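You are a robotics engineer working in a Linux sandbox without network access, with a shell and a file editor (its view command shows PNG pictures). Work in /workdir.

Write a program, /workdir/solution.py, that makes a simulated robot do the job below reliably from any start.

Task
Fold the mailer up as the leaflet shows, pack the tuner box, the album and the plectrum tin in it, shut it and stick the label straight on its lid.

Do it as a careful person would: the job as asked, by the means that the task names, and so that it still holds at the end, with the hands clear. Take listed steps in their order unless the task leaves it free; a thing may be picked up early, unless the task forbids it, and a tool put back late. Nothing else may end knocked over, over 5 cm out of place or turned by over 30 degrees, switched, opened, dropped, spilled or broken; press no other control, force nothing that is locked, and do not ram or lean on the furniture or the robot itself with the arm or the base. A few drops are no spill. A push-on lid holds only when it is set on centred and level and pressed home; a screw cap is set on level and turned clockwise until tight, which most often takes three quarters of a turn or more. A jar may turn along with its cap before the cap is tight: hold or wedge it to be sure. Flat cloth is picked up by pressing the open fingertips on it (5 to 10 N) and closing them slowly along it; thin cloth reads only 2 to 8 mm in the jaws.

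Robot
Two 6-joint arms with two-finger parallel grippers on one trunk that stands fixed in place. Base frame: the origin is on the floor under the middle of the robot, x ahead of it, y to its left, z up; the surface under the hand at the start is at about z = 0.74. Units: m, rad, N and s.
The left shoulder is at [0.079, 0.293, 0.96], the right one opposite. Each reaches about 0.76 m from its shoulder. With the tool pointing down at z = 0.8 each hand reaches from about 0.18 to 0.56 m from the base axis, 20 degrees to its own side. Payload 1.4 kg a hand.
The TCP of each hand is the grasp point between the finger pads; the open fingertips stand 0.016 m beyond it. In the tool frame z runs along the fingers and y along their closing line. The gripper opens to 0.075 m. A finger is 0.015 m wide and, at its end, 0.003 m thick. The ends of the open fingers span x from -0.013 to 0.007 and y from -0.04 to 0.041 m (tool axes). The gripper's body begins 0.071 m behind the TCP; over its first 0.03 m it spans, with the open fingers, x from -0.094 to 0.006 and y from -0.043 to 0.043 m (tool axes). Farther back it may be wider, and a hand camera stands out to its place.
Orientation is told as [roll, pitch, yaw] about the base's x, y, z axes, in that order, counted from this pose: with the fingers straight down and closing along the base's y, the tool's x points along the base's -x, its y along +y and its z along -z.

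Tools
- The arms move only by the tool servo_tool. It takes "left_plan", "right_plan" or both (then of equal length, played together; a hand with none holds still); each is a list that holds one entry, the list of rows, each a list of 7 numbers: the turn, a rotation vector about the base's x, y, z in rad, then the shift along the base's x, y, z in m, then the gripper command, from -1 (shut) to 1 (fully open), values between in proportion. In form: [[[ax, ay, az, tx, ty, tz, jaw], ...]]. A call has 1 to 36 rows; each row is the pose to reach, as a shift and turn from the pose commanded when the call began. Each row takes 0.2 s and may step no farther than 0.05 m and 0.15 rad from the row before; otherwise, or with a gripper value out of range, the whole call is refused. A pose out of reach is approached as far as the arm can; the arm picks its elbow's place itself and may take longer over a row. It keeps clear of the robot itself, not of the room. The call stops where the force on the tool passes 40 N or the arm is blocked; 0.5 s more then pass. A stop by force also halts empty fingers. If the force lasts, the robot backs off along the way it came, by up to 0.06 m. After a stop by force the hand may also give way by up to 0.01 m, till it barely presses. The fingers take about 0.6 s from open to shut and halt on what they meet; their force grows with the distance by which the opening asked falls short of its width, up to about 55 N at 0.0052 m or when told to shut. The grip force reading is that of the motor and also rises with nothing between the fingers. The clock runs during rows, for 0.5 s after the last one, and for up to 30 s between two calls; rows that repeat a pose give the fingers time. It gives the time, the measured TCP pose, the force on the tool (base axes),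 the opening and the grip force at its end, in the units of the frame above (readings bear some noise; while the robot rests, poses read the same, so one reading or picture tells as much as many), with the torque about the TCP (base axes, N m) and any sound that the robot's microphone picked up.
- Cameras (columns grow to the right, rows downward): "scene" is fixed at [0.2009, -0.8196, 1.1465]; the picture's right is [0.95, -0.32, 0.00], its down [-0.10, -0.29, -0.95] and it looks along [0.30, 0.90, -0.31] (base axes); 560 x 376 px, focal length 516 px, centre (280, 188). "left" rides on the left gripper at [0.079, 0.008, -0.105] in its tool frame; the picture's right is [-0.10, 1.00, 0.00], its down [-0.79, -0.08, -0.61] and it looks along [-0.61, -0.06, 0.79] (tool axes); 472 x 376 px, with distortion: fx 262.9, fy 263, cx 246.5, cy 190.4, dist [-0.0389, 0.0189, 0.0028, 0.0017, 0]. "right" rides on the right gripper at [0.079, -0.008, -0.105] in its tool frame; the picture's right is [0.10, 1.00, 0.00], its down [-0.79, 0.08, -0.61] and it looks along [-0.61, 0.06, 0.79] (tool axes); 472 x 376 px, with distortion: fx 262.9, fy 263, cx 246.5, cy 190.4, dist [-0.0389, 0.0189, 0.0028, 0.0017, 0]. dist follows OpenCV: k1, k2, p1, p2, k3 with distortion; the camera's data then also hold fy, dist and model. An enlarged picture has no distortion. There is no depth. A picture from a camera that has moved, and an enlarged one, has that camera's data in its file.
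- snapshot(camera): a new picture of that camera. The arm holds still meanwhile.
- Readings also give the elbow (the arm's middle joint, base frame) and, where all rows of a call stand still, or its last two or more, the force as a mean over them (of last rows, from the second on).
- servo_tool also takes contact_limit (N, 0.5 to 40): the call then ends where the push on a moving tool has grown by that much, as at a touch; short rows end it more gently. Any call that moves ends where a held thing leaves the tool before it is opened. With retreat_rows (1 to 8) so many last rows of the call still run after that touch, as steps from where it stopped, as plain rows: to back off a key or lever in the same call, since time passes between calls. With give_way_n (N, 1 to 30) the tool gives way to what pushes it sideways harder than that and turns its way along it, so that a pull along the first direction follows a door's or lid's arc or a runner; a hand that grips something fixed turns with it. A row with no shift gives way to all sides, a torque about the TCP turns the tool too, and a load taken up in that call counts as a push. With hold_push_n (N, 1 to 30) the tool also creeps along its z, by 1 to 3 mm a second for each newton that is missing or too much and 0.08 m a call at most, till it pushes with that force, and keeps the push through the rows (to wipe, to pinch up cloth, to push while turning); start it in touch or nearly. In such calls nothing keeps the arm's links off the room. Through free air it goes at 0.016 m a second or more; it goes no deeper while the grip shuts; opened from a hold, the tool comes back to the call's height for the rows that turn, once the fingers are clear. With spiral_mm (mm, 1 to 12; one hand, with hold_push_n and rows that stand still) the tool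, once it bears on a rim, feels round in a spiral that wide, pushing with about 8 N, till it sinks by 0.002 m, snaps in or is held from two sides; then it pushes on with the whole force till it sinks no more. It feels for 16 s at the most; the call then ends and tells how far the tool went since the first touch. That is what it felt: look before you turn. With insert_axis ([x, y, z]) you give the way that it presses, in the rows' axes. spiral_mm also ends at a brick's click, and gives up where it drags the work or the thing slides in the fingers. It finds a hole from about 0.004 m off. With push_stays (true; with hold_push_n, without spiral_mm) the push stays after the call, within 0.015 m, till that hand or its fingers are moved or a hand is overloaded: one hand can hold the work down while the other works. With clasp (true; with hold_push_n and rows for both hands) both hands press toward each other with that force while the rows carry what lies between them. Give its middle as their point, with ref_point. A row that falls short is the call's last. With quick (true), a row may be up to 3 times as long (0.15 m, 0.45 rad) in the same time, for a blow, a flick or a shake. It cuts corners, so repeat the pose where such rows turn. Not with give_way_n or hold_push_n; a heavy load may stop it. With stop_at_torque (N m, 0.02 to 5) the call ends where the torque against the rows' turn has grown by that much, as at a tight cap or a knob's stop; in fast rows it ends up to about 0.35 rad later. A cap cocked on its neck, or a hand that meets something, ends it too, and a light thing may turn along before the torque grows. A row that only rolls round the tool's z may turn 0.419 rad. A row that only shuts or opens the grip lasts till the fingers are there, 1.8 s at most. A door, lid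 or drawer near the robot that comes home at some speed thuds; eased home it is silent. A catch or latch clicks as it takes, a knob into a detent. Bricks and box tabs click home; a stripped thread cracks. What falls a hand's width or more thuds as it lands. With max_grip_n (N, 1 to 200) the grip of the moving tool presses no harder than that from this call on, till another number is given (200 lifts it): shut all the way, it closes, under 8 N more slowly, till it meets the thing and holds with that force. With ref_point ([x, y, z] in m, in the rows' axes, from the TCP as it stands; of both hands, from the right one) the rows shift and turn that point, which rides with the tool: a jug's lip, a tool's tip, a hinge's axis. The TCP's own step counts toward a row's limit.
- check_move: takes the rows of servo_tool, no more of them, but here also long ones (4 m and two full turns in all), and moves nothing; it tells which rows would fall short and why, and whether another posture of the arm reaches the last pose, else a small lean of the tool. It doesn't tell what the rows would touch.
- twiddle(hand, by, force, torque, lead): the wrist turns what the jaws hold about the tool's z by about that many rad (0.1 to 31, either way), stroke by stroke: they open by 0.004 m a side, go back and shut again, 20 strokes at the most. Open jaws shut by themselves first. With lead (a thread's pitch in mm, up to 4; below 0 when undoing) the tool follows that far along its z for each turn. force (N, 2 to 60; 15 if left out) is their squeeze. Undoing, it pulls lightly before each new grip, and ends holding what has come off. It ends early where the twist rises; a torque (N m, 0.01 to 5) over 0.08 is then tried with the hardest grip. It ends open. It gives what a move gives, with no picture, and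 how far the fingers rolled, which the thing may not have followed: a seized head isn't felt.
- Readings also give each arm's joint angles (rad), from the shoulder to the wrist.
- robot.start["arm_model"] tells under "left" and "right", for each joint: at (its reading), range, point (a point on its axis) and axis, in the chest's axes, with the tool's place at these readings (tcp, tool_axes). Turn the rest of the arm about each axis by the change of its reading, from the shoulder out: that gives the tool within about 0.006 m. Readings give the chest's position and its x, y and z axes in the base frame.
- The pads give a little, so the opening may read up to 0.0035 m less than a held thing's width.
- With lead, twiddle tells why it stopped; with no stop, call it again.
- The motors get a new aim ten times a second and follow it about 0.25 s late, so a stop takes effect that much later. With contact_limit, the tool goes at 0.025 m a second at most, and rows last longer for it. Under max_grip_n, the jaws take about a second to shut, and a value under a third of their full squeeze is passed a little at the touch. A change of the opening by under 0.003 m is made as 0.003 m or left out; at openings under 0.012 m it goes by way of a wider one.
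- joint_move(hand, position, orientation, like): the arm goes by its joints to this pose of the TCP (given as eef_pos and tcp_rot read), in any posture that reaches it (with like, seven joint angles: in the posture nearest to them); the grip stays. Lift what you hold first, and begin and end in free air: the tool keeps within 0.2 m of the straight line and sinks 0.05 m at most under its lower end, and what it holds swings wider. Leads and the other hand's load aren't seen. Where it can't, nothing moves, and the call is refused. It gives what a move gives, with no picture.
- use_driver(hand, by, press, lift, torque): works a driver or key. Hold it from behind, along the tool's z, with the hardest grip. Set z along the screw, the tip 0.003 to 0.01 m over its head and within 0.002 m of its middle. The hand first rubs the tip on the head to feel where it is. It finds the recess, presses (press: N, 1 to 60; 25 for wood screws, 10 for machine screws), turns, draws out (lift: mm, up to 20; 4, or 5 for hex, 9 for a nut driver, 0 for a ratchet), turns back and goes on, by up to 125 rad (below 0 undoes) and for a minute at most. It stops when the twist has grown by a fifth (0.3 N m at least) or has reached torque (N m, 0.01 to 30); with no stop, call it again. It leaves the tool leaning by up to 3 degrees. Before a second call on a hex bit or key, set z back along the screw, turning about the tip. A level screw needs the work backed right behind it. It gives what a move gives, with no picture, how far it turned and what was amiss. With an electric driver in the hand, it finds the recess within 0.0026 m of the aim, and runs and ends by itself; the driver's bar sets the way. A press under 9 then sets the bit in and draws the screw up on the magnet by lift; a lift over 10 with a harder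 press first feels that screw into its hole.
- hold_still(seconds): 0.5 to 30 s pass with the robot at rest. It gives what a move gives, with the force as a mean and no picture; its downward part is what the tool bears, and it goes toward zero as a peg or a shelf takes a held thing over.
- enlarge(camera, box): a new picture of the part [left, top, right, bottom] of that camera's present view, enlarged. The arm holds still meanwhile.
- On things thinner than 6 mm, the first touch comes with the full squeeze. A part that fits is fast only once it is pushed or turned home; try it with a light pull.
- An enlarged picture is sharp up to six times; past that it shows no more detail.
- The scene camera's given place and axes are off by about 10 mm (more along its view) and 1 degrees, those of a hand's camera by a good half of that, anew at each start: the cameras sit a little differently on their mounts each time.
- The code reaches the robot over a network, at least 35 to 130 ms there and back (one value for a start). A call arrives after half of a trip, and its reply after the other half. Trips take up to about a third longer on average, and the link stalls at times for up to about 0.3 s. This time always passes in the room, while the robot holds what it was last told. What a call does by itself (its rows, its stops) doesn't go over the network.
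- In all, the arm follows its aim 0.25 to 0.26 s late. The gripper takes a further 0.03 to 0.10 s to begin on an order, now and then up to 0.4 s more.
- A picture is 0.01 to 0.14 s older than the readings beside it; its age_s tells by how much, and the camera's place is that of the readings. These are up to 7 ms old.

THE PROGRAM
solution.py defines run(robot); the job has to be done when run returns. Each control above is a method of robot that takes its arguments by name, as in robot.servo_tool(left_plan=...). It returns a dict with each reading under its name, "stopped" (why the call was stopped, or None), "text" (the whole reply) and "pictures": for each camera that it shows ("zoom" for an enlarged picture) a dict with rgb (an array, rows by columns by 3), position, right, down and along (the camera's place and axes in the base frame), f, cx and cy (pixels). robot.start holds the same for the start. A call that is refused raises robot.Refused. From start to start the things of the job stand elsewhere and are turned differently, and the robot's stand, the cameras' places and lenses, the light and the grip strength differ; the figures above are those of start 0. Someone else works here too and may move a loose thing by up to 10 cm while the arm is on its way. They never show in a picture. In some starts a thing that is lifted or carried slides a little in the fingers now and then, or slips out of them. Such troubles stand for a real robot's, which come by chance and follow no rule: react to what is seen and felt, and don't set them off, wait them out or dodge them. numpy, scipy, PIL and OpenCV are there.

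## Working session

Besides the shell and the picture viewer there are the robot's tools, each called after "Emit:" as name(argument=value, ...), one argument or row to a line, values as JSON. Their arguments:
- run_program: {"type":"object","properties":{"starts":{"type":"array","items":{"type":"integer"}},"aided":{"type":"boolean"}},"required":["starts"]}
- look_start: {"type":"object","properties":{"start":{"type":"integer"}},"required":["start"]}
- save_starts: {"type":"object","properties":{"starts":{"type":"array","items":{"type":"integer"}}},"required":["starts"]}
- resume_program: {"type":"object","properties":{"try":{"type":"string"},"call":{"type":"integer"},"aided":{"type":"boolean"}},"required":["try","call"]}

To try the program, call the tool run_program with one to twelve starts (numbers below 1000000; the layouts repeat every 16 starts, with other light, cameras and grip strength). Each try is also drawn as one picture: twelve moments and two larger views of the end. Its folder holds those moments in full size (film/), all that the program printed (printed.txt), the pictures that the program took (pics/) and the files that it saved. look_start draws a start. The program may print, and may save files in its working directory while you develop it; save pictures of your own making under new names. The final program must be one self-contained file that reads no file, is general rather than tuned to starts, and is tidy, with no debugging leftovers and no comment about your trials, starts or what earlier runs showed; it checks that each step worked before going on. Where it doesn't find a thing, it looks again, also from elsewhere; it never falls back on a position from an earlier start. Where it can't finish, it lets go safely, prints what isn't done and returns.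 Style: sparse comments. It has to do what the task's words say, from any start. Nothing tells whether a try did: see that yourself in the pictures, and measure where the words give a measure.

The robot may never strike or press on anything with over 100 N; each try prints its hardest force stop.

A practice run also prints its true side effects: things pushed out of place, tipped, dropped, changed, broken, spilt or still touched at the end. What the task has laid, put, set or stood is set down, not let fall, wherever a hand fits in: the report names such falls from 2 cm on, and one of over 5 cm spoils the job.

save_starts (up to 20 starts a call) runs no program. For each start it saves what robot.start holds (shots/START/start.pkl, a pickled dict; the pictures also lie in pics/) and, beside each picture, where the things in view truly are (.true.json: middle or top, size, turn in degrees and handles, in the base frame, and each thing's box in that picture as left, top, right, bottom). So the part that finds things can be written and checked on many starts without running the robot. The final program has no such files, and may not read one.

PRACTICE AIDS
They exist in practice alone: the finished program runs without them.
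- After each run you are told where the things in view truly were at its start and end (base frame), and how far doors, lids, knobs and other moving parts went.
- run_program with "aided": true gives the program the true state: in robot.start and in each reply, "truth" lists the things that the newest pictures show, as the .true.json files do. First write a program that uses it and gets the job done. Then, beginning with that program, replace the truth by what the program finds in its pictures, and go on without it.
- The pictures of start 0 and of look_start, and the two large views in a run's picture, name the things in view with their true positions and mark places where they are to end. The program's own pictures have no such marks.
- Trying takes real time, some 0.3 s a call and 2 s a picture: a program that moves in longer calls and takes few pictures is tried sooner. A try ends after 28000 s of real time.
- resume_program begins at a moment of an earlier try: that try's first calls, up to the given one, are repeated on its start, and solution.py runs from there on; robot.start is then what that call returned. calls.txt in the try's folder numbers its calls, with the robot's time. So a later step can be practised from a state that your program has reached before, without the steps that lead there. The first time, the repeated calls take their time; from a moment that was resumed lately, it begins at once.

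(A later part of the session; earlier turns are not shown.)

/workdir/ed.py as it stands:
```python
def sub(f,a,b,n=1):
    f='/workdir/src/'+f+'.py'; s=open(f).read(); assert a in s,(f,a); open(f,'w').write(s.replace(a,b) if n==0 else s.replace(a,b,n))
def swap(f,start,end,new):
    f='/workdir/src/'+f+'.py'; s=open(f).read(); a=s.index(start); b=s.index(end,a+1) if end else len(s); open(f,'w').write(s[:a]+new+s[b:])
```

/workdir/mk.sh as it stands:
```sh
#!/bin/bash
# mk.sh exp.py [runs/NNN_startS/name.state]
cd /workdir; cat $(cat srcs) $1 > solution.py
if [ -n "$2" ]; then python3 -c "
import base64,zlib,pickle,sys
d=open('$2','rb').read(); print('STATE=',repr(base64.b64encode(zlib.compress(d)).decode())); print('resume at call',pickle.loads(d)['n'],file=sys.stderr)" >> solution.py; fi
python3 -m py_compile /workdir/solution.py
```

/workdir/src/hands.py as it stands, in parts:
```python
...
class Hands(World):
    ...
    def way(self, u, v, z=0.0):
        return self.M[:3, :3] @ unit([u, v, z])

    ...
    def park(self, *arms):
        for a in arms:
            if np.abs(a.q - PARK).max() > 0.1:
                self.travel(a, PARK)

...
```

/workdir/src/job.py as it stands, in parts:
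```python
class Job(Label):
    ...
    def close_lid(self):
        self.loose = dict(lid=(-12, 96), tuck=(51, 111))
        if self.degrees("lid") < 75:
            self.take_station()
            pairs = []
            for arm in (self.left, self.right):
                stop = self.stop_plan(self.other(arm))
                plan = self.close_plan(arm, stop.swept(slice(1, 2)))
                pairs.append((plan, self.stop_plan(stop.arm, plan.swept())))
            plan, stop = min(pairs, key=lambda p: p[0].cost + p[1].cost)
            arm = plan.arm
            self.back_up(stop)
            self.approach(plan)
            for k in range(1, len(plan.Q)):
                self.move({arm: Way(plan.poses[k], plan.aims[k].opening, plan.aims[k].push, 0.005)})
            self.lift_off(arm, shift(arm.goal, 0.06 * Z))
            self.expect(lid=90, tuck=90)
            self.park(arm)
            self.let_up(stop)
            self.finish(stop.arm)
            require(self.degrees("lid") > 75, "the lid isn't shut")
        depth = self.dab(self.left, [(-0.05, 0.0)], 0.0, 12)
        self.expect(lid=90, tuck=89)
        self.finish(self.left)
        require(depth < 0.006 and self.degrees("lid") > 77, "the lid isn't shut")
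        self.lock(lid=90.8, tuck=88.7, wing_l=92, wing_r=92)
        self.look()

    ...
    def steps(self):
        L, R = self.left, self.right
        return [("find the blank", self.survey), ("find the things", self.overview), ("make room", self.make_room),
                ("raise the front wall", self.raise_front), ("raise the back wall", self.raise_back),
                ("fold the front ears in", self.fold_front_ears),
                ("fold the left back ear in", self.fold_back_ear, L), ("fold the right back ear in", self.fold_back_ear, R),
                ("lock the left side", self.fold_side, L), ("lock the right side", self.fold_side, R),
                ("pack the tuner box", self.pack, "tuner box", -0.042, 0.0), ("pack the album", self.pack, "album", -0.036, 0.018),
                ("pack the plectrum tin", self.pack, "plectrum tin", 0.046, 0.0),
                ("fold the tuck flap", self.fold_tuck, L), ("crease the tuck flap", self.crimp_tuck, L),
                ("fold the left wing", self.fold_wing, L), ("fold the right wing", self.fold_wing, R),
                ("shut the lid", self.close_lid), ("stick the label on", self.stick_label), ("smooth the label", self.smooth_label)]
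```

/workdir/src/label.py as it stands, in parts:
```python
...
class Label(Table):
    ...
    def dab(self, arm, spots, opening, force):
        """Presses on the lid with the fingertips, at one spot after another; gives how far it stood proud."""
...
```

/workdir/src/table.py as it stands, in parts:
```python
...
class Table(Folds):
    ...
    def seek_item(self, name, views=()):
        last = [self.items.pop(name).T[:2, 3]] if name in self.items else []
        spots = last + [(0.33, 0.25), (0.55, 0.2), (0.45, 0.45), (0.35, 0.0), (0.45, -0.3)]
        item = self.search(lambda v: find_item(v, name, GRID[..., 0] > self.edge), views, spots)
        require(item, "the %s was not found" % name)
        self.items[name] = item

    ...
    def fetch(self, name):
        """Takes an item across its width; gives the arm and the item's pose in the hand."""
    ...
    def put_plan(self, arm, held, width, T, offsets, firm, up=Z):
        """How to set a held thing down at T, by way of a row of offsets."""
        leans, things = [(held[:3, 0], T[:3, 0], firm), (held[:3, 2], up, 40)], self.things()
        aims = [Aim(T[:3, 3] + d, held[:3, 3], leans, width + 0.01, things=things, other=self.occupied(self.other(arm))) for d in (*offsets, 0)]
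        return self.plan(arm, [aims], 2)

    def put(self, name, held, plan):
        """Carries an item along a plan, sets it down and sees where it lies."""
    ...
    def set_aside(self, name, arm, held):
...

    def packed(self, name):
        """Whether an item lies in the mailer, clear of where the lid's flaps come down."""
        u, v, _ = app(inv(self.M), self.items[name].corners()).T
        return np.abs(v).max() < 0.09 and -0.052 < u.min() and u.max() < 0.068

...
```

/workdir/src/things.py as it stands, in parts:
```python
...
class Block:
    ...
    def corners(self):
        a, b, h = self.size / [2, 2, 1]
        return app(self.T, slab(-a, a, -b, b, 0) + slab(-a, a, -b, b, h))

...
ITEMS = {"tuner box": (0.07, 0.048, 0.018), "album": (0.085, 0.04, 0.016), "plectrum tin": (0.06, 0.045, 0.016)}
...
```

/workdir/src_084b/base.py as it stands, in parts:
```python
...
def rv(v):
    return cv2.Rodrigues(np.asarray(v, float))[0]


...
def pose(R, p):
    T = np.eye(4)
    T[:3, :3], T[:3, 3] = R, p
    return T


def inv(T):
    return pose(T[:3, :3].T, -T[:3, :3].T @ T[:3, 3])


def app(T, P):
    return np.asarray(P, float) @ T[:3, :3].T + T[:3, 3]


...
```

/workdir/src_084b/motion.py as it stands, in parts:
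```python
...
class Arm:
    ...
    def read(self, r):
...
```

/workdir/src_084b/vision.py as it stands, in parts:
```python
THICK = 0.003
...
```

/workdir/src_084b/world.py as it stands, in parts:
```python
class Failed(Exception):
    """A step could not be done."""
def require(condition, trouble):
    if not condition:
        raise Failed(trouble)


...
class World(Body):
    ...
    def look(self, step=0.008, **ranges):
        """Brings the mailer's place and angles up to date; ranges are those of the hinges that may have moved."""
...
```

```bash
cd /workdir; cat src/hands.py src/label.py src/world.py
```

```text
PARK = np.array([17, -24, 92, 82, 76, -86]) * D  # high to the side, with the camera on the work
HOLD = 20.0  # N with which a hand holds the mailer down


def ramp(x, xs, ys):
    return float(np.interp(x, xs, ys))


class Hands(World):
    """Planned moves among the things on the table."""

    def __init__(self, robot):
        super().__init__(robot)
        self.fixed = NOTHING  # points of the label feeder
        self.items, self.label = {}, None
        self.carrier = None  # the arm that holds an item
        self.peeled = False  # whether the right hand holds the label
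        self.pinches = 0  # how often it has reached for it

    def other(self, arm):
        return self.right if arm is self.left else self.left

    def degrees(self, name):
        return self.angles[name] / D

    def spot(self, u, v, z=0.0):
        return app(self.M, [u, v, z])

    def way(self, u, v, z=0.0):
        return self.M[:3, :3] @ unit([u, v, z])

    def frame(self, name, **angles):
        return self.M @ panel_poses({**self.angles, **angles})[name]

    def things(self, skip=(), **angles):
        poses = panel_poses({**self.angles, **angles})
        card = [app(self.M @ poses[n], P) for n, P in PANEL_POINTS.items() if n not in skip]
        P = np.vstack(card + [self.fixed] * ("feeder" not in skip) + [item.points() for n, item in self.items.items() if n not in skip])
        return P[P[:, 2] > TABLE + 0.005]

    def occupied(self, arm):
        """The points that an arm's motors are told to take up."""
        return arm_points(arm, motor_angles(arm, arm.q_goal[None], arm.push)[0], arm.opening)

    def travel(self, arm, q, opening=None, room=0.025):
        """Goes to a posture through free air."""
        opening = arm.opening if opening is None else opening
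        for _ in range(3):
            self.resync(arm)
            Q, _ = route(arm, arm.q_goal, q, max(opening, arm.opening, arm.width), self.things(), self.occupied(self.other(arm)), room)
            done = self.move({arm: [Way(arm.chain.fk(p), opening, NO_PUSH, 0.035) for p in between(Q, 2)[1:]]}, again=0)
            if done and gap(arm.at, arm.goal)[0] < 0.017:
                return
        raise Failed("the way was blocked")

    def park(self, *arms):
        for a in arms:
            if np.abs(a.q - PARK).max() > 0.1:
                self.travel(a, PARK)

    def watch(self, arm, point, way, distance):
        """Points a hand's camera at a place, along that way."""
        camera = nudge(self.lenses[arm.name].on_hand, arm.mount)
        ray = camera[:3, :3] @ unit([0, -0.25, 1])
        aim = Aim(point, camera[:3, 3] + distance * ray, [(ray, unit(way), 6)], 0.075, things=self.things(),
                  other=self.occupied(self.other(arm)), firm=0.1, room=0.04, touch=False)
        self.travel(arm, self.plan(arm, [[aim]], 1).Q[0], 0.075)

    def land(self, arm, T):
        """Comes down from just above T until the tips rest on what lies there."""
        self.move({arm: Way(shift(T, 0.009 * Z), speed=0.005)})
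        self.settle(arm)
        self.move({arm: Way(shift(T, -0.004 * Z), speed=0.003)})
        arm.rest()

    def lift_off(self, arm, T):
        self.move({arm: Way(push=NO_PUSH)})
        arm.rest()
        self.move({arm: Way(T, speed=0.02)})

    def let_up(self, hold):
        self.lift_off(hold.arm, hold.poses[0])

    def plan_hold(self, arm, spots, things, other, brace=NO_PUSH):
        """Where and how a hand can press the mailer down, clear of the other hand's work."""
        choices, lean = [], self.way(0.15, -0.5 * arm.side, -1)
        for p in spots:
            down = Aim(self.spot(*p, THICK), leans=[(Z, lean, 2)], push=brace - HOLD * Z, things=things, other=other)
            above = Aim(down.at + 0.03 * Z - 0.02 * lean, leans=down.leans, things=self.things(), touch=False, room=0.01)
            choices.append([above, down])
        return self.plan(arm, choices, 8)

    def hold(self, plan, force=HOLD):
        arm = plan.arm
        self.travel(arm, plan.Q[0], 0.0)
        self.land(arm, plan.poses[1])
        self.move({arm: Way(push=-force * Z)})

    def work(self, arm, ways, **options):
        """Moves one hand; if the other holds the mailer down, it leans against the push."""
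        holder = self.other(arm)
        if holder.push[2] > -5:
            return self.move({arm: ways}, **options)
        push, brace = arm.push, []
        for w in ways:
            push = push if w.push is None else np.asarray(w.push, float)
            brace.append(Way(push=holder.push * Z - 0.75 * push * [1, 1, 0]))
        return self.move({arm: ways, holder: brace}, **options)

    def sight(self, arm):
        """Where this hand's camera sees the mailer."""
        view = self.picture(arm.name)
        fit = Fit([view], self.M, self.angles, self.locked)
        fit.refine((14, 9, 5, 3, 3), {n: 4 * D for n, a in self.angles.items() if a > 0.3}, 0.015)
        near = app(inv(self.M), arm.at[:3, 3]) * [1, 1, 0]
        seen = shift(fit.M, app(view.T @ fit.camera(0) @ fit.M, near) - app(fit.M, near))
        if fit.share < 0.35:
            return self.look(0.016).M
        self.M = fit.M
        return seen

    def approach(self, plan):
        """Goes to a plan's first posture and gives its poses, moved to where this hand sees the mailer."""
        arm = plan.arm
        self.travel(arm, plan.Q[0], plan.aims[0].opening)
        self.settle(arm, tol=0.002, tries=2)
        moved = self.sight(arm) @ inv(plan.M)
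        distance, angle = gap(moved @ plan.poses[1], plan.poses[1])
        require(distance < 0.03 and angle < 12 * D, "the mailer has moved")
        plan.poses, plan.M = [moved @ T for T in plan.poses], moved @ plan.M
        return plan.poses

    def plan(self, arm, choices, smooth):
        plan = Plan(arm, choices, smooth=smooth)
        plan.M = self.M
        return plan

    def follow(self, plan, keys, speed=0.008, loaded=True, **options):
        ways = [Way(plan.poses[k], plan.aims[k].opening, plan.aims[k].push * loaded, speed) for k in keys]
        return self.work(plan.arm, ways, **options)


ROOT = pose(np.c_[Z, -X, -Y], [0, 0, 0])  # the pinched label in the hand: x along it, z out of its face
LID = 0.0655  # height of the shut lid
FIELD = np.array([0.002, -0.02])  # where on the lid the leaflet has the label


class Label(Table):
    """Taking the label off its feeder and sticking it on the lid."""

    def peel_plan(self, arm):
        R = self.label[:3, :3] @ rv(Y * 35 * D)
        keys = (-0.04, 0.01, 0.026), (0, 0, 0.026), (0, 0, 0), (0.008, 0.02, 0), (0.02, 0.05, 0), (0.035, 0.08, 0), (0.035, 0.12, 0), (0.035, 0.16, 0)
        aims = [Aim(app(self.label, [NIP - LABEL[0] / 2 + x, 0, z]), leans=[(-Y, R[:, 2], 25), (Z, R[:, 0], 15)], opening=opening,
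                    things=self.things(["feeder"]), other=self.occupied(self.other(arm))) for x, z, opening in keys]
        return self.plan(arm, [aims], 2)

    def peel(self, arm):
        """Pinches the label's free end and peels it off its backing."""
        self.seek_label()
        plan = self.peel_plan(arm)
        self.travel(arm, plan.Q[0], 0.026)
        self.settle(arm)
        view = self.picture(arm.name)
        seen, share = fit_label([view], self.label)
        require(share > 0.45 and gap(seen, self.label)[0] < 0.02, "the label has moved")
        # This slanting view tells the label's direction well, but not its distance.
        ray = unit((self.label - view.T)[:3, 3])
        seen = shift(seen, ray * (ray @ (self.label - seen)[:3, 3] + 0.002 * self.pinches))
        self.pinches += 1
        plan.poses = [seen @ inv(self.label) @ T for T in plan.poses]
        self.follow(plan, (0, 1), 0.004)
        self.settle(arm)
        self.follow(plan, [2])
        self.move({arm: Way()}, hold=3)
        self.follow(plan, range(3, 8), 0.004)
        self.peeled = True

    def lay_plan(self, arm, root, sag, pitches):
        """Sets the label's far end down first and lets the rest down behind it."""
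        far, u, choices = self.spot(FIELD[0] + LABEL[0] / 2 - 0.002, FIELD[1], LID), self.way(1, 0), []
        for p in np.array(pitches) * D:
            leans = [(root[:3, 1], self.way(0, 1), 60), (root[:3, 0], u * np.cos(p) - Z * np.sin(p), 12), (root[:3, 0], u, 1.5)]
            hang, aims = (p + 0.8 * sag, p + sag), []
            for slopes, up in ((hang, 0.025), (hang, 0), ((0.8 * p, 0.7 * p), 0), ((0.57 * p, 0.35 * p), 0), ((0.33 * p, 0), 0), ((0, 0), 0.001)):
                reach, drop = bent(LABEL[0] - NIP, [p, *slopes])
                aims.append(Aim(far - reach * u + (drop + up) * Z, root[:3, 3], leans, things=self.things(), other=self.occupied(self.other(arm))))
            choices.append(aims)
        plan = self.plan(arm, choices, 2)
        plan.pitch = pitches[plan.choice]
        return plan

    def see_held_label(self, arm, root, sag):
        """How the label sits in the hand and hangs, as seen together with the mailer."""
        points = [self.spot(u, v, z) for u in (-0.07, 0.07) for v in (-0.11, 0.11) for z in (0, 0.17)]
        views = [v for v in (self.zoom(c, points, 0.01) for c in (self.other(arm).name, "scene")) if v]
        fit = Fit(views, self.M, self.angles, self.locked)
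        fit.refine((14, 9, 5, 3, 3), {}, 0.001)
        if fit.share < 0.4:
            fit = self.look(0.016)
            views = fit.views
        self.M = fit.M
        for k, view in enumerate(views):
            view.T = inv(fit.camera(k))
        x, share = fit_rim(views, [v.im[..., 2] for v in views], lambda x: app(arm.at @ nudge(root, x), hanging(sag + x[6])),
                           (0.008, 0.005, 0.003, 0.04, 0.1, 0.08, 0.15))
        return nudge(root, x), sag + x[6], share

    def stick_label(self):
        helper, arm = self.left, self.right
        self.park(helper)
        if not self.peeled:
            self.peel(arm)
        root, sag = ROOT, 0.15
        plan = self.lay_plan(arm, root, sag, (35, 45, 55))
        self.travel(arm, arm.chain.ik(shift(plan.poses[0], 0.03 * Z), plan.Q[0])[0], 0.0, 0.05)
        self.watch(helper, self.spot(0.02, -0.02, 0.1), self.way(-0.45, -0.55, -0.7), 0.25)
        for _ in range(3):
            root, sag, share = self.see_held_label(arm, root, sag)
            self.peeled = share > 0.3
            require(self.peeled, "the label isn't in the hand")
            plan = self.lay_plan(arm, root, sag, [plan.pitch])
            self.follow(plan, [0])
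            self.settle(arm)
        for T in plan.poses[1:]:
            self.move({arm: Way(T, speed=0.003)})
            self.settle(arm, tries=1)
        hold = self.dab_plan(helper, [(FIELD[0] + 0.01, FIELD[1] + 0.005)], 0.0, 10, (-0.3, -0.5))
        self.travel(helper, hold.Q[0], 0.0)
        self.land(helper, hold.poses[1])
        self.move({helper: Way(push=-10 * Z)})
        self.move({arm: Way(opening=0.016)}, hold=2)
        self.peeled = False
        self.move({arm: [Way(shift(arm.goal, -back * self.way(1, 0) - down * Z), speed=0.003)
                         for back, down in ((0.006, 0.003), (0.012, 0.006), (0.02, 0.008), (0.03, 0.008), (0.045, 0.005), (0.06, -0.02))]})
        self.let_up(hold)
        self.park(helper, arm)

    def dab_plan(self, arm, spots, opening, force, lean):
        choices, things, other = [], self.things(["lid", "tuck"]), self.occupied(self.other(arm))
        for s in (-1, 1):
            leans, aims = [(Z, self.way(*lean, -1), 2), (Y * s, self.way(0, 1), 20 if opening else 0)], []
            for p in spots:
                aims += [Aim(self.spot(*p, LID + 0.025), leans=leans, opening=opening, other=other),
                         Aim(self.spot(*p, LID), leans=leans, opening=opening, push=-force * Z, things=things, other=other)]
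            choices.append(aims)
        return self.plan(arm, choices, 8)

    def dab(self, arm, spots, opening, force):
        """Presses on the lid with the fingertips, at one spot after another; gives how far it stood proud."""
        plan = self.dab_plan(arm, spots, opening, force, (0.1, -0.2 * arm.side))
        poses = self.approach(plan)
        for above, down in zip(poses[::2], poses[1::2]):
            self.move({arm: [Way(above), Way(shift(down, -0.003 * Z), speed=0.005), Way(push=-force * Z)]}, hold=2)
            proud = (arm.at - down)[2, 3]
            self.move({arm: [Way(push=NO_PUSH), Way(above, speed=0.01)]})
        DEV('proud', proud * 1000)
        return proud

    def smooth_label(self):
        self.look()
        for opening in (0.016, 0.054):
            self.dab(self.right, [FIELD + [u, 0] for u in (0, 0.022, 0.044, -0.022, -0.044)], opening, 8)
        self.park(self.right)


class Failed(Exception):
    """A step could not be done."""


def require(condition, trouble):
    if not condition:
        raise Failed(trouble)


STAND = np.array(slab(-0.12, 0.15, -0.42, 0.42, 0.835) + slab(-0.12, 0.15, -0.42, 0.42, 0.895))


class World(Body):
    """The robot with its cameras and what it knows of the mailer."""

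    def __init__(self, robot):
        super().__init__(robot)
        self.M = None  # the mailer's floor on the table
        self.angles = dict.fromkeys(PANELS, 0.0)
        self.locked = set()  # the hinges that can no longer move
        self.loose = {}  # the ranges of the hinges that the present step may move
        self.scene_fix = np.zeros(6)
        self.lenses = {c: self.view_of(c, pic) for c, pic in robot.start["pictures"].items()}

    def picture(self, camera, box=None):
        r = self.robot.snapshot(camera=camera) if box is None else self.robot.enlarge(camera=camera, box=box)
        return self.view_of(camera, next(iter(r["pictures"].values())))

    def view_of(self, camera, pic):
        view = View(pic)
        view.arm = self.arms.get(camera)
        view.nominal = view.T
        if view.arm:
            view.on_hand, view.width = inv(view.arm.reported) @ view.T, view.arm.width
            view.q = view.arm.q - view.arm.zero
        self.place_view(view)
        return view

    def place_view(self, view):
        arm = view.arm
        view.T = arm.chain.fk(view.q + arm.zero) @ nudge(view.on_hand, arm.mount) if arm else nudge(view.nominal, self.scene_fix)
        view.blocked[:] = 0
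        for a in self.arms.values():
            hand, links = a.solids()
            block(view, hand[:-2] if a is arm else hand + links, 5)
        if not arm:
            block(view, [STAND])

    def zoom(self, camera, points, margin=0.02):
        """An enlarged picture that takes in these points; None if the camera faces elsewhere."""
        full, arm = self.lenses[camera], self.arms.get(camera)
        Q = app(inv(arm.at @ nudge(full.on_hand, arm.mount) if arm else nudge(full.nominal, self.scene_fix)), np.array(points))
        px = full.project(Q)
        shown = (Q[:, 2] > 0.03) & np.all((px > 0) & (px < full.size), 1)
        if shown.mean() < 0.25:
            return None
        px = px[shown]
        half = np.ptp(px, axis=0) / 2 + margin / Q[shown, 2].mean() * full.f[0]
        half = min(max(np.max(half / full.size), 0.085), 0.5) * full.size
        mid = np.clip((px.max(0) + px.min(0)) / 2, half, full.size - half)
        return self.picture(camera, None if half[0] > 0.45 * full.size[0] else [int(v) for v in (*(mid - half), *(mid + half))])

    def views(self, points, margin=0.03):
        return [v for v in (self.zoom(c, points, margin) for c in self.lenses) if v]

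    def look(self, step=0.008, **ranges):
        """Brings the mailer's place and angles up to date; ranges are those of the hinges that may have moved."""
        reach = [self.corners(**{n: r[k] * D for n, r in ranges.items()}) for k in (0, 1)]
        fit = Fit(self.views(np.vstack(reach + [self.corners()])), self.M, self.angles, self.locked).run(ranges, step)
        if fit.share < 0.5:
            wide = Fit([self.picture(c) for c in self.lenses], self.M, self.angles, self.locked)
            wide.search_round()
            fit = max(fit, wide.run(ranges), key=lambda f: f.share)
        self.M, self.angles = fit.M, fit.angles
        return fit

    def corners(self, **angles):
        return np.vstack([app(T, P) for T, P in zip(frames(self.M, {**self.angles, **angles}), OUTLINES)])

    def calibrate(self, sights):
        """Joint zero errors of both arms and the blank's place, from hand pictures of the flat blank."""
        M0 = self.M

        def unpack(x):
            return nudge(M0, [x[0], x[1], x[2], 0, 0, x[3]]), {self.left: x[4:10], self.right: x[10:16]}

        weights = []
        for view, C, cov in sights:
            tip = app(inv(C) @ inv(view.on_hand), [0, 0, -0.1])
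            G = np.block([[np.eye(3), np.cross(np.eye(3), tip)], [np.zeros((3, 3)), np.eye(3)]])
            noise = G @ np.diag([0.0008] * 3 + [0.003] * 3) ** 2 @ G.T
            weights.append(np.linalg.cholesky(np.linalg.inv(cov + noise)).T)
        scale = np.r_[0.05, 0.05, 0.001, 0.2, [0.025] * 12, [0.004] * 6]

        def mount(arm, x):
            turned = x[16:19] if arm is self.left else x[19:22]
            m = arm.mount + np.r_[0, 0, 0, turned]
            m[:3] -= np.cross(turned, [0, 0, 0.13])
            return m

        def res(x):
            M, zero = unpack(x)
            e = []
            for (view, C, _), W in zip(sights, weights):
                T = view.arm.chain.fk(view.q + zero[view.arm]) @ nudge(view.on_hand, mount(view.arm, x))
                E = inv(C) @ inv(T) @ M
                e.append(W @ np.r_[E[:3, 3], logr(E[:3, :3])])
            return np.r_[np.concatenate(e), x / scale]
        r = least_squares(res, np.zeros(22), loss="soft_l1", x_scale=scale)
        self.M, zero = unpack(r.x)
        return zero, {a: mount(a, r.x) for a in zero}

    def survey(self):
        """Finds the blank and calibrates the arms and cameras on it."""
        L, R = self.left, self.right
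        self.move({a: Way(self.home(a), 0.075) for a in (L, R)})
        sights, views = [], {L: [], R: []}
        for a in (R, L):
            self.move({a: Way(tool([-0.25, -0.25 * a.side, -1], [-1, 0.35 * a.side, 0], [0.35, 0.04 * a.side, 0.93]))})
            views[a].append(self.picture(a.name))
            view = views[a][0]
            a.mount = fit_mount(views[a])
            self.place_view(view)
            C, cov, share = fit_view(view, inv(view.T) @ find_blank(view), {})
            if share > 0.4:
                sights.append((view, C, cov))
            self.move({a: Way(self.home(a))})
        require(sights, "the blank was not found")
        M = sights[0][0].T @ sights[0][1]
        self.M = pose(rv(Z * np.arctan2(M[1, 0], M[0, 0])), [*M[:2, 3], TABLE])
        for a in (R, L):
            s = a.side
            for z, x, p in (([0.1, -0.2, -1], [-1, 0.1, 0], [0.03, 0.10, 0.10]), ([0.3, -0.3, -1], [-0.1, 1, 0], [0.0, -0.03, 0.10]),
                            ([0.5, -0.6, -1], [0.4, 1, 0], [0.1, 0.02, 0.13]), ([0, -0.7, -1], [-1, 0.2, 0], [0.06, 0.03, 0.10]),
                            ([-0.1, 0.1, -1], [-0.5, -1, 0], [0.0, 0.16, 0.11])):
                flip = [1, s, 1]
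                place = app(self.M, np.multiply(p, flip))
                place[:2] = max(place[0], 0.33), s * max(s * place[1], -0.05)
                T = tool(np.multiply(z, flip), np.multiply(x, flip), place)
                if a.chain.ik(T, margin=0.08)[1] > 1e-3:
                    continue
                self.move({a: Way(T)})
                view = self.picture(a.name)
                views[a].append(view)
                C, cov, share = fit_view(view, inv(view.T) @ self.M, {})
                if share < 0.5:
                    C, cov, share = fit_view(view, inv(view.T) @ find_blank(view), {})
                if share > 0.45:
                    sights.append((view, C, cov))
            self.move({a: Way(self.home(a))})
            a.mount = fit_mount(views[a])
        zero, mount = self.calibrate(sights)
        for a in (L, R):
            a.zero, a.mount = zero[a], mount[a]
            a.read(self.reply)
            a.rest()
        self.calibrate_scene()

    def calibrate_scene(self):
        view = self.zoom("scene", self.corners(), 0.04)
        best = (0, None)
        for C0 in (inv(view.T) @ self.M, inv(view.T) @ find_blank(view)):
            C, _, share = fit_view(view, C0, {}, sigma=(0.03, 0.03))
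            best = max(best, (share, C), key=lambda b: b[0])
        if best[0] > 0.3:
            E = inv(view.nominal) @ self.M @ inv(best[1])
            self.scene_fix = np.r_[E[:3, 3], logr(E[:3, :3])]

    def home(self, a):
        return tool([0, 0, -1], [-1, 0.3 * a.side, 0], [0.33, 0.27 * a.side, 0.95])
```

```bash
cd /workdir; grep -h "^== 1[123] " runs/090_*/log.txt | cut -c1-220; cat rep.py
```

```text
== 11 pack the tuner box | call 488 t 1051 | (0.366 0.012 -1) tuner [ -2 -40  12] -90/0
== 12 pack the album | call 518 t 1117 | (0.366 0.012 -1) tuner [ -2 -40  12] -90/0 album [ -5 -30  29] 87/0
== 13 pack the plectrum tin | call 546 t 1169 | (0.366 0.012 -1) tuner [ -2 -40  12] -90/0 album [ -5 -30  29] 87/0 plect [-3 52 11] 89/0
== 11 pack the tuner box | call 481 t 1001 | (0.360 -0.002 -4) tuner [  1 -42  12] -87/0
== 12 pack the album | call 506 t 1047 | (0.360 -0.002 -4) tuner [  1 -43  12] -87/0 album [  0 -28  29] -89/0
== 13 pack the plectrum tin | call 534 t 1093 | (0.360 -0.002 -4) tuner [  1 -43  12] -87/0 album [  0 -28  29] -89/0 plect [ 1 47 11] -89/0
== 11 pack the tuner box | call 443 t 966 | (0.363 0.016 -10) tuner [ -3 -43  12] -89/0
== 12 pack the album | call 496 t 1052 | (0.363 0.016 -10) tuner [ -3 -43  12] -89/0 album [ -2 -40  29] -88/0
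== 13 pack the plectrum tin | call 524 t 1097 | (0.363 0.016 -10) tuner [ -3 -43  12] -89/0 album [ -2 -40  29] -88/0 plect [-3 42 11] -87/0
== 11 pack the tuner box | call 792 t 1459 | (0.375 0.013 -4) tuner [  1 -38  12] -90/0
== 12 pack the album | call 843 t 1548 | (0.375 0.013 -4) tuner [  1 -38  12] -90/0 album [  0 -19  29] -86/0
== 13 pack the plectrum tin | call 870 t 1595 | (0.375 0.013 -4) tuner [  1 -58  12] 89/0 album [  1 -27  29] -90/0 plect [ 2 47 11] 89/0
== 11 pack the tuner box | call 567 t 1148 | (0.361 0.025 -1) tuner [ -1 -39  12] -90/0
== 12 pack the album | call 593 t 1194 | (0.361 0.025 -1) tuner [ -1 -39  12] -90/0 album [ -2 -30  29] -89/0
== 13 pack the plectrum tin | call 620 t 1242 | (0.361 0.025 -1) tuner [ -1 -39  12] -90/0 album [ -2 -30  29] -89/0 plect [-1 50 11] -90/0
== 11 pack the tuner box | call 518 t 1097 | (0.360 0.023 -2) tuner [ -1 -37  12] 88/0
== 12 pack the album | call 546 t 1143 | (0.360 0.023 -2) tuner [ -1 -38  12] 89/0 album [ -3 -26  29] -89/0
== 13 pack the plectrum tin | call 573 t 1189 | (0.360 0.023 -2) tuner [ -1 -38  12] 89/0 album [ -3 -26  29] -89/0 plect [-4 54 11] 89/180
== 11 pack the tuner box | call 469 t 1024 | (0.358 0.005 -2) tuner [  1 -41  12] -90/0
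== 12 pack the album | call 496 t 1071 | (0.358 0.005 -2) tuner [  1 -41  12] -89/0 album [ -1 -31  29] -89/0
== 13 pack the plectrum tin | call 542 t 1153 | (0.358 0.005 -2) tuner [  1 -41  12] -89/0 album [ -1 -31  29] -89/0 plect [ 1 49 11] 89/0
== 11 pack the tuner box | call 454 t 1007 | (0.364 0.012 -4) tuner [ -4 -37  12] 89/0
== 12 pack the album | call 481 t 1054 | (0.364 0.012 -4) tuner [ -4 -37  12] 89/0 album [  0 -35  29] -89/0
== 13 pack the plectrum tin | call 507 t 1104 | (0.362 0.012 -3) tuner [ -4 -36  12] 89/0 album [  1 -35  29] -89/0 plect [ 1 44 11] -83/0
== 11 pack the tuner box | call 417 t 918 | (0.361 0.014 -4) tuner [ -1 -42  12] -90/0
== 12 pack the album | call 445 t 964 | (0.361 0.014 -4) tuner [ -1 -42  12] -90/0 album [  1 -39  29] -89/0
== 13 pack the plectrum tin | call 474 t 1019 | (0.361 0.014 -4) tuner [ -1 -42  12] -90/0 album [  1 -39  29] -89/0 plect [ 4 49 11] 88/0
== 11 pack the tuner box | call 477 t 1061 | (0.360 0.014 -2) tuner [  2 -39  12] 88/0
== 11 pack the tuner box | call 556 t 1160 | (0.364 0.006 -5) tuner [ -2 -40  12] -89/0
== 12 pack the album | call 584 t 1208 | (0.364 0.006 -5) tuner [ -2 -40  12] -89/0 album [  0 -34  29] -88/0
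== 13 pack the plectrum tin | call 633 t 1302 | (0.364 0.006 -5) tuner [ -2 -40  12] -89/0 album [  0 -34  29] -88/0 plect [ 1 50 11] -89/0
== 11 pack the tuner box | call 469 t 1026 | (0.355 0.014 -2) tuner [ -1 -42  12] 89/0
== 12 pack the album | call 494 t 1070 | (0.355 0.014 -2) tuner [ -1 -42  12] 89/0 album [  0 -38  29] -89/0
== 13 pack the plectrum tin | call 521 t 1116 | (0.355 0.014 -2) tuner [ -1 -42  12] 89/0 album [  0 -38  29] -89/0 plect [ 2 44 11] 89/0
import sys,glob,re
for d in sorted(glob.glob('/workdir/runs/%s*/'%sys.argv[1])):
    print('#####',d.split('/')[-2]); L=open(d+'log.txt').read().split('\n'); step=''
    for i,l in enumerate(L):
        l=re.sub(r'\s+',' ',l).strip(); show=False
        if l.startswith('=='):
            k=int(l.split()[1]); step=k; show=bool(re.search('pack the plec|smooth|stick',l))
        elif l.startswith('plan'): show=max(map(int,re.findall(r'\d+',l[l.index('['):])))>100
        elif l.startswith('sight'):
            v=list(map(float,re.findall(r'-?[\d.]+',l[5:]))); show=v[1]<0.36 or max(map(abs,v[2:]))>15
        elif l.startswith('look'):
            show=float(l.split()[4])<0.5
            m=re.search(r'err \[ ?(\S+) (\S+) ?\] (\S+)',l)
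            show|=bool(m) and (max(abs(float(m[1])),abs(float(m[2])))>6 or abs(float(m[3]))>2)
            show|=any(abs(float(a)-float(b))>8 for a,b in re.findall(r'(-?\d+)/(-?[\d.]+)\(',l))
        elif l.startswith('labelfit'): show=False
        elif l.startswith(('item','label')):
            v=re.findall(r'-?\d+\.\d+',l); show=float(v[0])<(0.75 if l[0]=='i' else 1.3)
        elif l.startswith('held'): show=not L[i+1].strip().startswith('held')
        elif 'click' in l and 'FAILED' not in l: show=False
        elif l.startswith('proud'): show=not -9<float(l.split()[1])<3
        else: show=bool(l)
        if show: print('[%s]'%step,l.replace('; the commanded pose is now the measured one','').replace('the force on the tool passed its limit','force').replace('approached as far as the arm can','')[:int(sys.argv[2]) if len(sys.argv)>2 else 150])
    t=open(d+'printed.txt').read().strip().split('\n')
    if 'Error' in t[-1]: print(t[-1][:200])
```

```bash
cd /workdir; cat > /tmp/e.py <<'EOF'
exec(open('/workdir/ed.py').read())
swap('table','    def packed(self, name):',None,'''    def footprint(self, name):
        return app(inv(self.M), self.items[name].corners()).T[:2]

    def packed(self, name):
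        """Whether an item lies in the mailer, clear of where the lid's flaps come down."""
        u, v = self.footprint(name)
        return np.abs(v).max() < 0.09 and -0.052 < u.min() and u.max() < 0.068

    def pack(self, name, v, level):
        """Lays an item in the mailer at v, on what lies there up to that level or else to the left of it."""
        if name not in self.items:
            self.seek_item(name)
        beside = [self.footprint(n)[1].max() + ITEMS[name][0] / 2 + 0.006 for n in self.items if n != name and self.packed(n) and not level]
        v = min(max([v, *beside]), 0.054)
        for _ in range(5):
            if self.packed(name):
                self.park(self.left, self.right)
                self.look()
                return
            arm, held = self.fetch(name)
            T = self.M @ pose(rv(Z * arm.side * np.pi / 2), [-0.002, v, THICK + level])
            over, low = [(z - level) * Z - ahead * self.way(1, 0) for z, ahead in ((0.085, 0.015), (0.05, 0.012))]
            # The hand leans away from the upright lid, which its wrist would meet.
            plan = self.put_plan(arm, held, ITEMS[name][1], T, [over + self.way(0, 1) * (0.2 * arm.side - v), over, low], 25, self.way(-0.12, 0, 1))
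            if max(plan.costs[:-1]) > 15 or plan.costs[-1] > 90:
                self.set_aside(name, arm, held)
            else:
                self.put(name, held, plan)
        raise Failed("the %s is not packed" % name)
''')
sub('job','''        depth = self.dab(self.left, [(-0.05, 0.0)], 0.0, 12)
''','''        home = any(self.dab(self.left, [(-0.05, 0.0)], 0.0, force) < 0.006 for force in (12, 18, 24))
''')
sub('job','require(depth < 0.006 and self','require(home and self')
sub('job','"album", -0.036, 0.018','"album", -0.04, 0.018')
sub('job','"tuner box", -0.042, 0.0','"tuner box", -0.043, 0.0')
EOF
python3 /tmp/e.py; ./mk.sh exp/all.py; cat exp/all.py
```

```text
def run(robot):
    drive(robot)
```

Emit:
run_program(
  starts=[59,56,68,65,66,67,69,70,71,77,78,79],
  aided=true,
)

```text
start 59: the program ran to its end; ended at 1800 s after 845 calls; force stops 0; side effects: none; picture: runs/095_start59/film.png
truly, at the start (base frame, m): mailer middle [0.451, 0.023, 0.741], turned -124.0 degrees; tuner box middle [0.515, 0.325, 0.749], turned -86.0 degrees; mailer inside top [0.454, 0.021, 0.743], turned -124.0 degrees; album middle [0.69, 0.208, 0.748], turned -127.0 degrees; plectrum tin middle [0.363, 0.254, 0.748], turned 112.0 degrees; label middle [0.523, -0.302, 0.815], turned -99.0 degrees; mailer front wall middle [0.37, 0.078, 0.741], turned to 0.0 degrees (shut 90.0, open 0.0); label feeder middle [0.549, -0.306, 0.777], turned -99.0 degrees; mailer left front ear middle [0.447, 0.189, 0.741], turned to -0.0 degrees (shut 90.0, open 0.0); mailer right front ear middle [0.295, -0.034, 0.741], turned to -0.0 degrees (shut 90.0, open 0.0); mailer left outer wall middle [0.53, 0.139, 0.741], turned to 0.0 degrees (shut 90.0,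 open 0.0); mailer left wall top middle [0.55, 0.167, 0.741], turned to 0.0 degrees (shut 90.0, open 0.0); mailer right outer wall middle [0.372, -0.092, 0.741], turned to 0.0 degrees (shut 90.0, open 0.0); mailer left inner wall middle [0.569, 0.196, 0.741], turned to 0.0 degrees (shut 90.0, open 0.0); mailer right inner wall middle [0.333, -0.15, 0.741], turned to 0.0 degrees (shut 90.0, open 0.0); mailer right wall top middle [0.352, -0.121, 0.741], turned to 0.0 degrees (shut 90.0, open 0.0)
truly, at the end (base frame, m): label middle [0.35, -0.006, 0.804], turned -92.0 degrees; mailer left wall top middle [0.351, 0.123, 0.804], turned to 92.5 degrees (shut 90.0, open 0.0); mailer right wall top middle [0.346, -0.087, 0.804], turned to 92.7 degrees (shut 90.0, open 0.0); mailer left lid wing middle [0.351, 0.114, 0.779], turned to 91.9 degrees (shut 90.0, open 0.0); mailer left outer wall middle [0.352, 0.126, 0.773], turned to 89.6 degrees (shut 90.0, open 0.0); mailer left inner wall middle [0.351, 0.119, 0.773], turned to 86.9 degrees (shut 90.0, open 0.0); mailer right lid wing middle [0.345, -0.078, 0.779], turned to 93.2 degrees (shut 90.0, open 0.0); mailer right outer wall middle [0.346, -0.091, 0.773], turned to 89.6 degrees (shut 90.0, open 0.0); mailer right inner wall middle [0.346, -0.083, 0.773], turned to 86.7 degrees (shut 90.0, open 0.0); mailer lid middle [0.349, 0.018, 0.802], turned to 90.9 degrees (shut 90.0, open 0.0); mailer front wall middle [0.282, 0.02, 0.773], turned to 89.2 degrees (shut 90.0, open 0.0); mailer tuck flap middle [0.285, 0.02, 0.772], turned to 88.7 degrees (shut 90.0, open 0.0); mailer back wall middle [0.414, 0.016, 0.773], turned to 91.2 degrees (shut 90.0, open 0.0)
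truly, parts that move: mailer front wall turns from 90 (shut) to 0 (open) degrees: 0 at the start, 0 to 143.8 on the way, 89.2 at the end; mailer left front ear turns from 90 (shut) to 0 (open) degrees: -0 at the start, -16.9 to 142.7 on the way, 89.6 at the end; mailer right front ear turns from 90 (shut) to 0 (open) degrees: -0 at the start, -16.9 to 151.1 on the way, 89.6 at the end; mailer left outer wall turns from 90 (shut) to 0 (open) degrees: 0 at the start, -0.1 to 90.4 on the way, 89.6 at the end; mailer left wall top turns from 90 (shut) to 0 (open) degrees: 0 at the start, 0 to 98.4 on the way, 92.5 at the end; mailer right outer wall turns from 90 (shut) to 0 (open) degrees: 0 at the start, 0 to 90.4 on the way, 89.6 at the end; mailer left inner wall turns from 90 (shut) to 0 (open) degrees: 0 at the start, -0.1 to 109 on the way, 86.9 at the end; mailer right inner wall turns from 90 (shut) to 0 (open) degrees: 0 at the start, -0.1 to 109 on the way, 86.7 at the end
DONE 20

start 56: the program ran to its end; ended at 1697 s after 766 calls; force stops 2, the hardest at 40 N; side effects: none; picture: runs/095_start56/film.png
truly, at the start (base frame, m): mailer middle [0.334, -0.023, 0.741], turned -75.0 degrees; tuner box middle [0.42, 0.273, 0.749], turned -60.0 degrees; mailer inside top [0.337, -0.022, 0.743], turned -75.0 degrees; album middle [0.568, 0.243, 0.748], turned 164.0 degrees; plectrum tin middle [0.284, 0.309, 0.748], turned 4.0 degrees; label middle [0.532, -0.329, 0.815], turned -93.0 degrees; mailer left inner wall middle [0.281, 0.18, 0.741], turned to 0.0 degrees (shut 90.0, open 0.0); mailer left wall top middle [0.29, 0.146, 0.741], turned to 0.0 degrees (shut 90.0, open 0.0); mailer left back ear middle [0.393, 0.132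, 0.741], turned to 0.0 degrees (shut 90.0, open 0.0); mailer left outer wall middle [0.299, 0.113, 0.741], turned to 0.0 degrees (shut 90.0, open 0.0); mailer left lid wing middle [0.493, 0.143, 0.741], turned to 0.0 degrees (shut 90.0, open 0.0); mailer front wall middle [0.239, -0.047, 0.741], turned to 0.0 degrees (shut 90.0, open 0.0); mailer left front ear middle [0.206, 0.083, 0.741], turned to -0.0 degrees (shut 90.0, open 0.0); mailer right front ear middle [0.274, -0.178, 0.741], turned to -0.0 degrees (shut 90.0, open 0.0); mailer right outer wall middle [0.369, -0.158, 0.741], turned to 0.0 degrees (shut 90.0, open 0.0); mailer back wall middle [0.429, 0.002, 0.741], turned to -0.0 degrees (shut 90.0, open 0.0)
truly, at the end (base frame, m): label middle [0.352, -0.011, 0.804], turned -93.0 degrees; mailer left wall top middle [0.353, 0.117, 0.804], turned to 92.3 degrees (shut 90.0, open 0.0); mailer right wall top middle [0.346, -0.093, 0.804], turned to 92.6 degrees (shut 90.0, open 0.0); mailer left lid wing middle [0.352, 0.108, 0.779], turned to 92.9 degrees (shut 90.0, open 0.0); mailer left outer wall middle [0.353, 0.121, 0.773], turned to 89.6 degrees (shut 90.0, open 0.0); mailer left inner wall middle [0.353, 0.113, 0.773], turned to 87.0 degrees (shut 90.0, open 0.0); mailer right lid wing middle [0.346, -0.084, 0.779], turned to 92.5 degrees (shut 90.0, open 0.0); mailer right outer wall middle [0.346, -0.096, 0.773], turned to 89.6 degrees (shut 90.0, open 0.0); mailer right inner wall middle [0.346, -0.089, 0.773], turned to 86.7 degrees (shut 90.0, open 0.0); mailer lid middle [0.35, 0.012, 0.802], turned to 90.8 degrees (shut 90.0, open 0.0); mailer front wall middle [0.283, 0.014, 0.773], turned to 89.2 degrees (shut 90.0, open 0.0); mailer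 tuck flap middle [0.286, 0.014, 0.772], turned to 88.8 degrees (shut 90.0, open 0.0)
truly, parts that move: mailer left inner wall turns from 90 (shut) to 0 (open) degrees: 0 at the start, -0.1 to 110 on the way, 87 at the end; mailer left wall top turns from 90 (shut) to 0 (open) degrees: 0 at the start, 0 to 98.2 on the way, 92.3 at the end; mailer left back ear turns from 90 (shut) to 0 (open) degrees: 0 at the start, -27.8 to 150.7 on the way, 89.6 at the end; mailer left outer wall turns from 90 (shut) to 0 (open) degrees: 0 at the start, -0.1 to 90.4 on the way, 89.6 at the end; mailer left lid wing turns from 90 (shut) to 0 (open) degrees: 0 at the start, -2.1 to 163.8 on the way, 92.9 at the end; mailer front wall turns from 90 (shut) to 0 (open) degrees: 0 at the start, 0 to 143.1 on the way, 89.2 at the end; mailer left front ear turns from 90 (shut) to 0 (open) degrees: -0 at the start, -14.6 to 143.6 on the way, 89.6 at the end; mailer right front ear turns from 90 (shut) to 0 (open) degrees: -0 at the start, -14.6 to 150 on the way, 89.6 at the end
DONE 20

start 68: the program ran to its end; ended at 1850 s after 897 calls; force stops 1, the hardest at 40 N; side effects: none; picture: runs/095_start68/film.png
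truly, at the start (base frame, m): mailer middle [0.417, 0.001, 0.741], turned -85.0 degrees; tuner box middle [0.536, 0.284, 0.749], turned -3.0 degrees; mailer inside top [0.421, 0.002, 0.743], turned -85.0 degrees; album middle [0.648, 0.322, 0.748], turned 68.0 degrees; plectrum tin middle [0.405, 0.314, 0.748], turned 26.0 degrees; label middle [0.59, -0.22, 0.815], turned -90.0 degrees; mailer right front ear middle [0.332, -0.141, 0.741], turned to -0.0 degrees (shut 90.0, open 0.0); mailer left inner wall middle [0.4, 0.21, 0.741], turned to 0.0 degrees (shut 90.0, open 0.0); mailer front wall middle [0.32, -0.007, 0.741], turned to 0.0 degrees (shut 90.0, open 0.0); mailer left wall top middle [0.403, 0.176, 0.741], turned to 0.0 degrees (shut 90.0, open 0.0); mailer right outer wall middle [0.429, -0.138, 0.741], turned to 0.0 degrees (shut 90.0, open 0.0); mailer right wall top middle [0.431, -0.173, 0.741], turned to 0.0 degrees (shut 90.0, open 0.0); mailer left front ear middle [0.309, 0.128, 0.741], turned to -0.0 degrees (shut 90.0, open 0.0); mailer left outer wall middle [0.405, 0.141, 0.741], turned to 0.0 degrees (shut 90.0, open 0.0); mailer right inner wall middle [0.434, -0.207, 0.741], turned to 0.0 degrees (shut 90.0, open 0.0); mailer right back ear middle [0.525, -0.125, 0.741], turned to 0.0 degrees (shut 90.0, open 0.0)
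truly, at the end (base frame, m): label middle [0.382, -0.006, 0.804], turned -91.0 degrees; mailer left wall top middle [0.379, 0.125, 0.805], turned to 81.5 degrees (shut 90.0, open 0.0); mailer right wall top middle [0.377, -0.085, 0.804], turned to 92.3 degrees (shut 90.0, open 0.0); mailer left front ear middle [0.342, 0.125, 0.772], turned to 89.6 degrees (shut 90.0, open 0.0); mailer left lid wing middle [0.379, 0.116, 0.779], turned to 92.7 degrees (shut 90.0, open 0.0); mailer left outer wall middle [0.379, 0.128, 0.773], turned to 89.6 degrees (shut 90.0, open 0.0); mailer left inner wall middle [0.379, 0.121, 0.774], turned to 97.8 degrees (shut 90.0, open 0.0); mailer right lid wing middle [0.377, -0.076, 0.779], turned to 93.0 degrees (shut 90.0, open 0.0); mailer right outer wall middle [0.377, -0.089, 0.773], turned to 89.6 degrees (shut 90.0, open 0.0); mailer right inner wall middle [0.377, -0.082, 0.773], turned to 87.0 degrees (shut 90.0, open 0.0); mailer lid middle [0.378, 0.02, 0.802], turned to 90.8 degrees (shut 90.0, open 0.0); mailer front wall middle [0.311, 0.02, 0.773], turned to 89.2 degrees (shut 90.0, open 0.0); mailer tuck flap middle [0.314, 0.02, 0.772], turned to 88.8 degrees (shut 90.0, open 0.0)
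truly, parts that move: mailer right front ear turns from 90 (shut) to 0 (open) degrees: -0 at the start, -14.5 to 150.3 on the way, 89.6 at the end; mailer left inner wall turns from 90 (shut) to 0 (open) degrees: 0 at the start, 0 to 110.1 on the way, 97.8 at the end; mailer front wall turns from 90 (shut) to 0 (open) degrees: 0 at the start, -0.2 to 143.1 on the way, 89.2 at the end; mailer left wall top turns from 90 (shut) to 0 (open) degrees: 0 at the start, 0 to 98 on the way, 81.5 at the end; mailer right outer wall turns from 90 (shut) to 0 (open) degrees: 0 at the start, 0 to 90.5 on the way, 89.6 at the end; mailer right wall top turns from 90 (shut) to 0 (open) degrees: 0 at the start, -0.1 to 98.1 on the way, 92.3 at the end; mailer left front ear turns from 90 (shut) to 0 (open) degrees: -0 at the start, -14.5 to 139.7 on the way, 89.6 at the end; mailer left outer wall turns from 90 (shut) to 0 (open) degrees: 0 at the start, 0 to 90.5 on the way, 89.6 at the end
DONE 20

start 65: the program ran to its end; ended at 1720 s after 777 calls; force stops 0; side effects: none; picture: runs/095_start65/film.png
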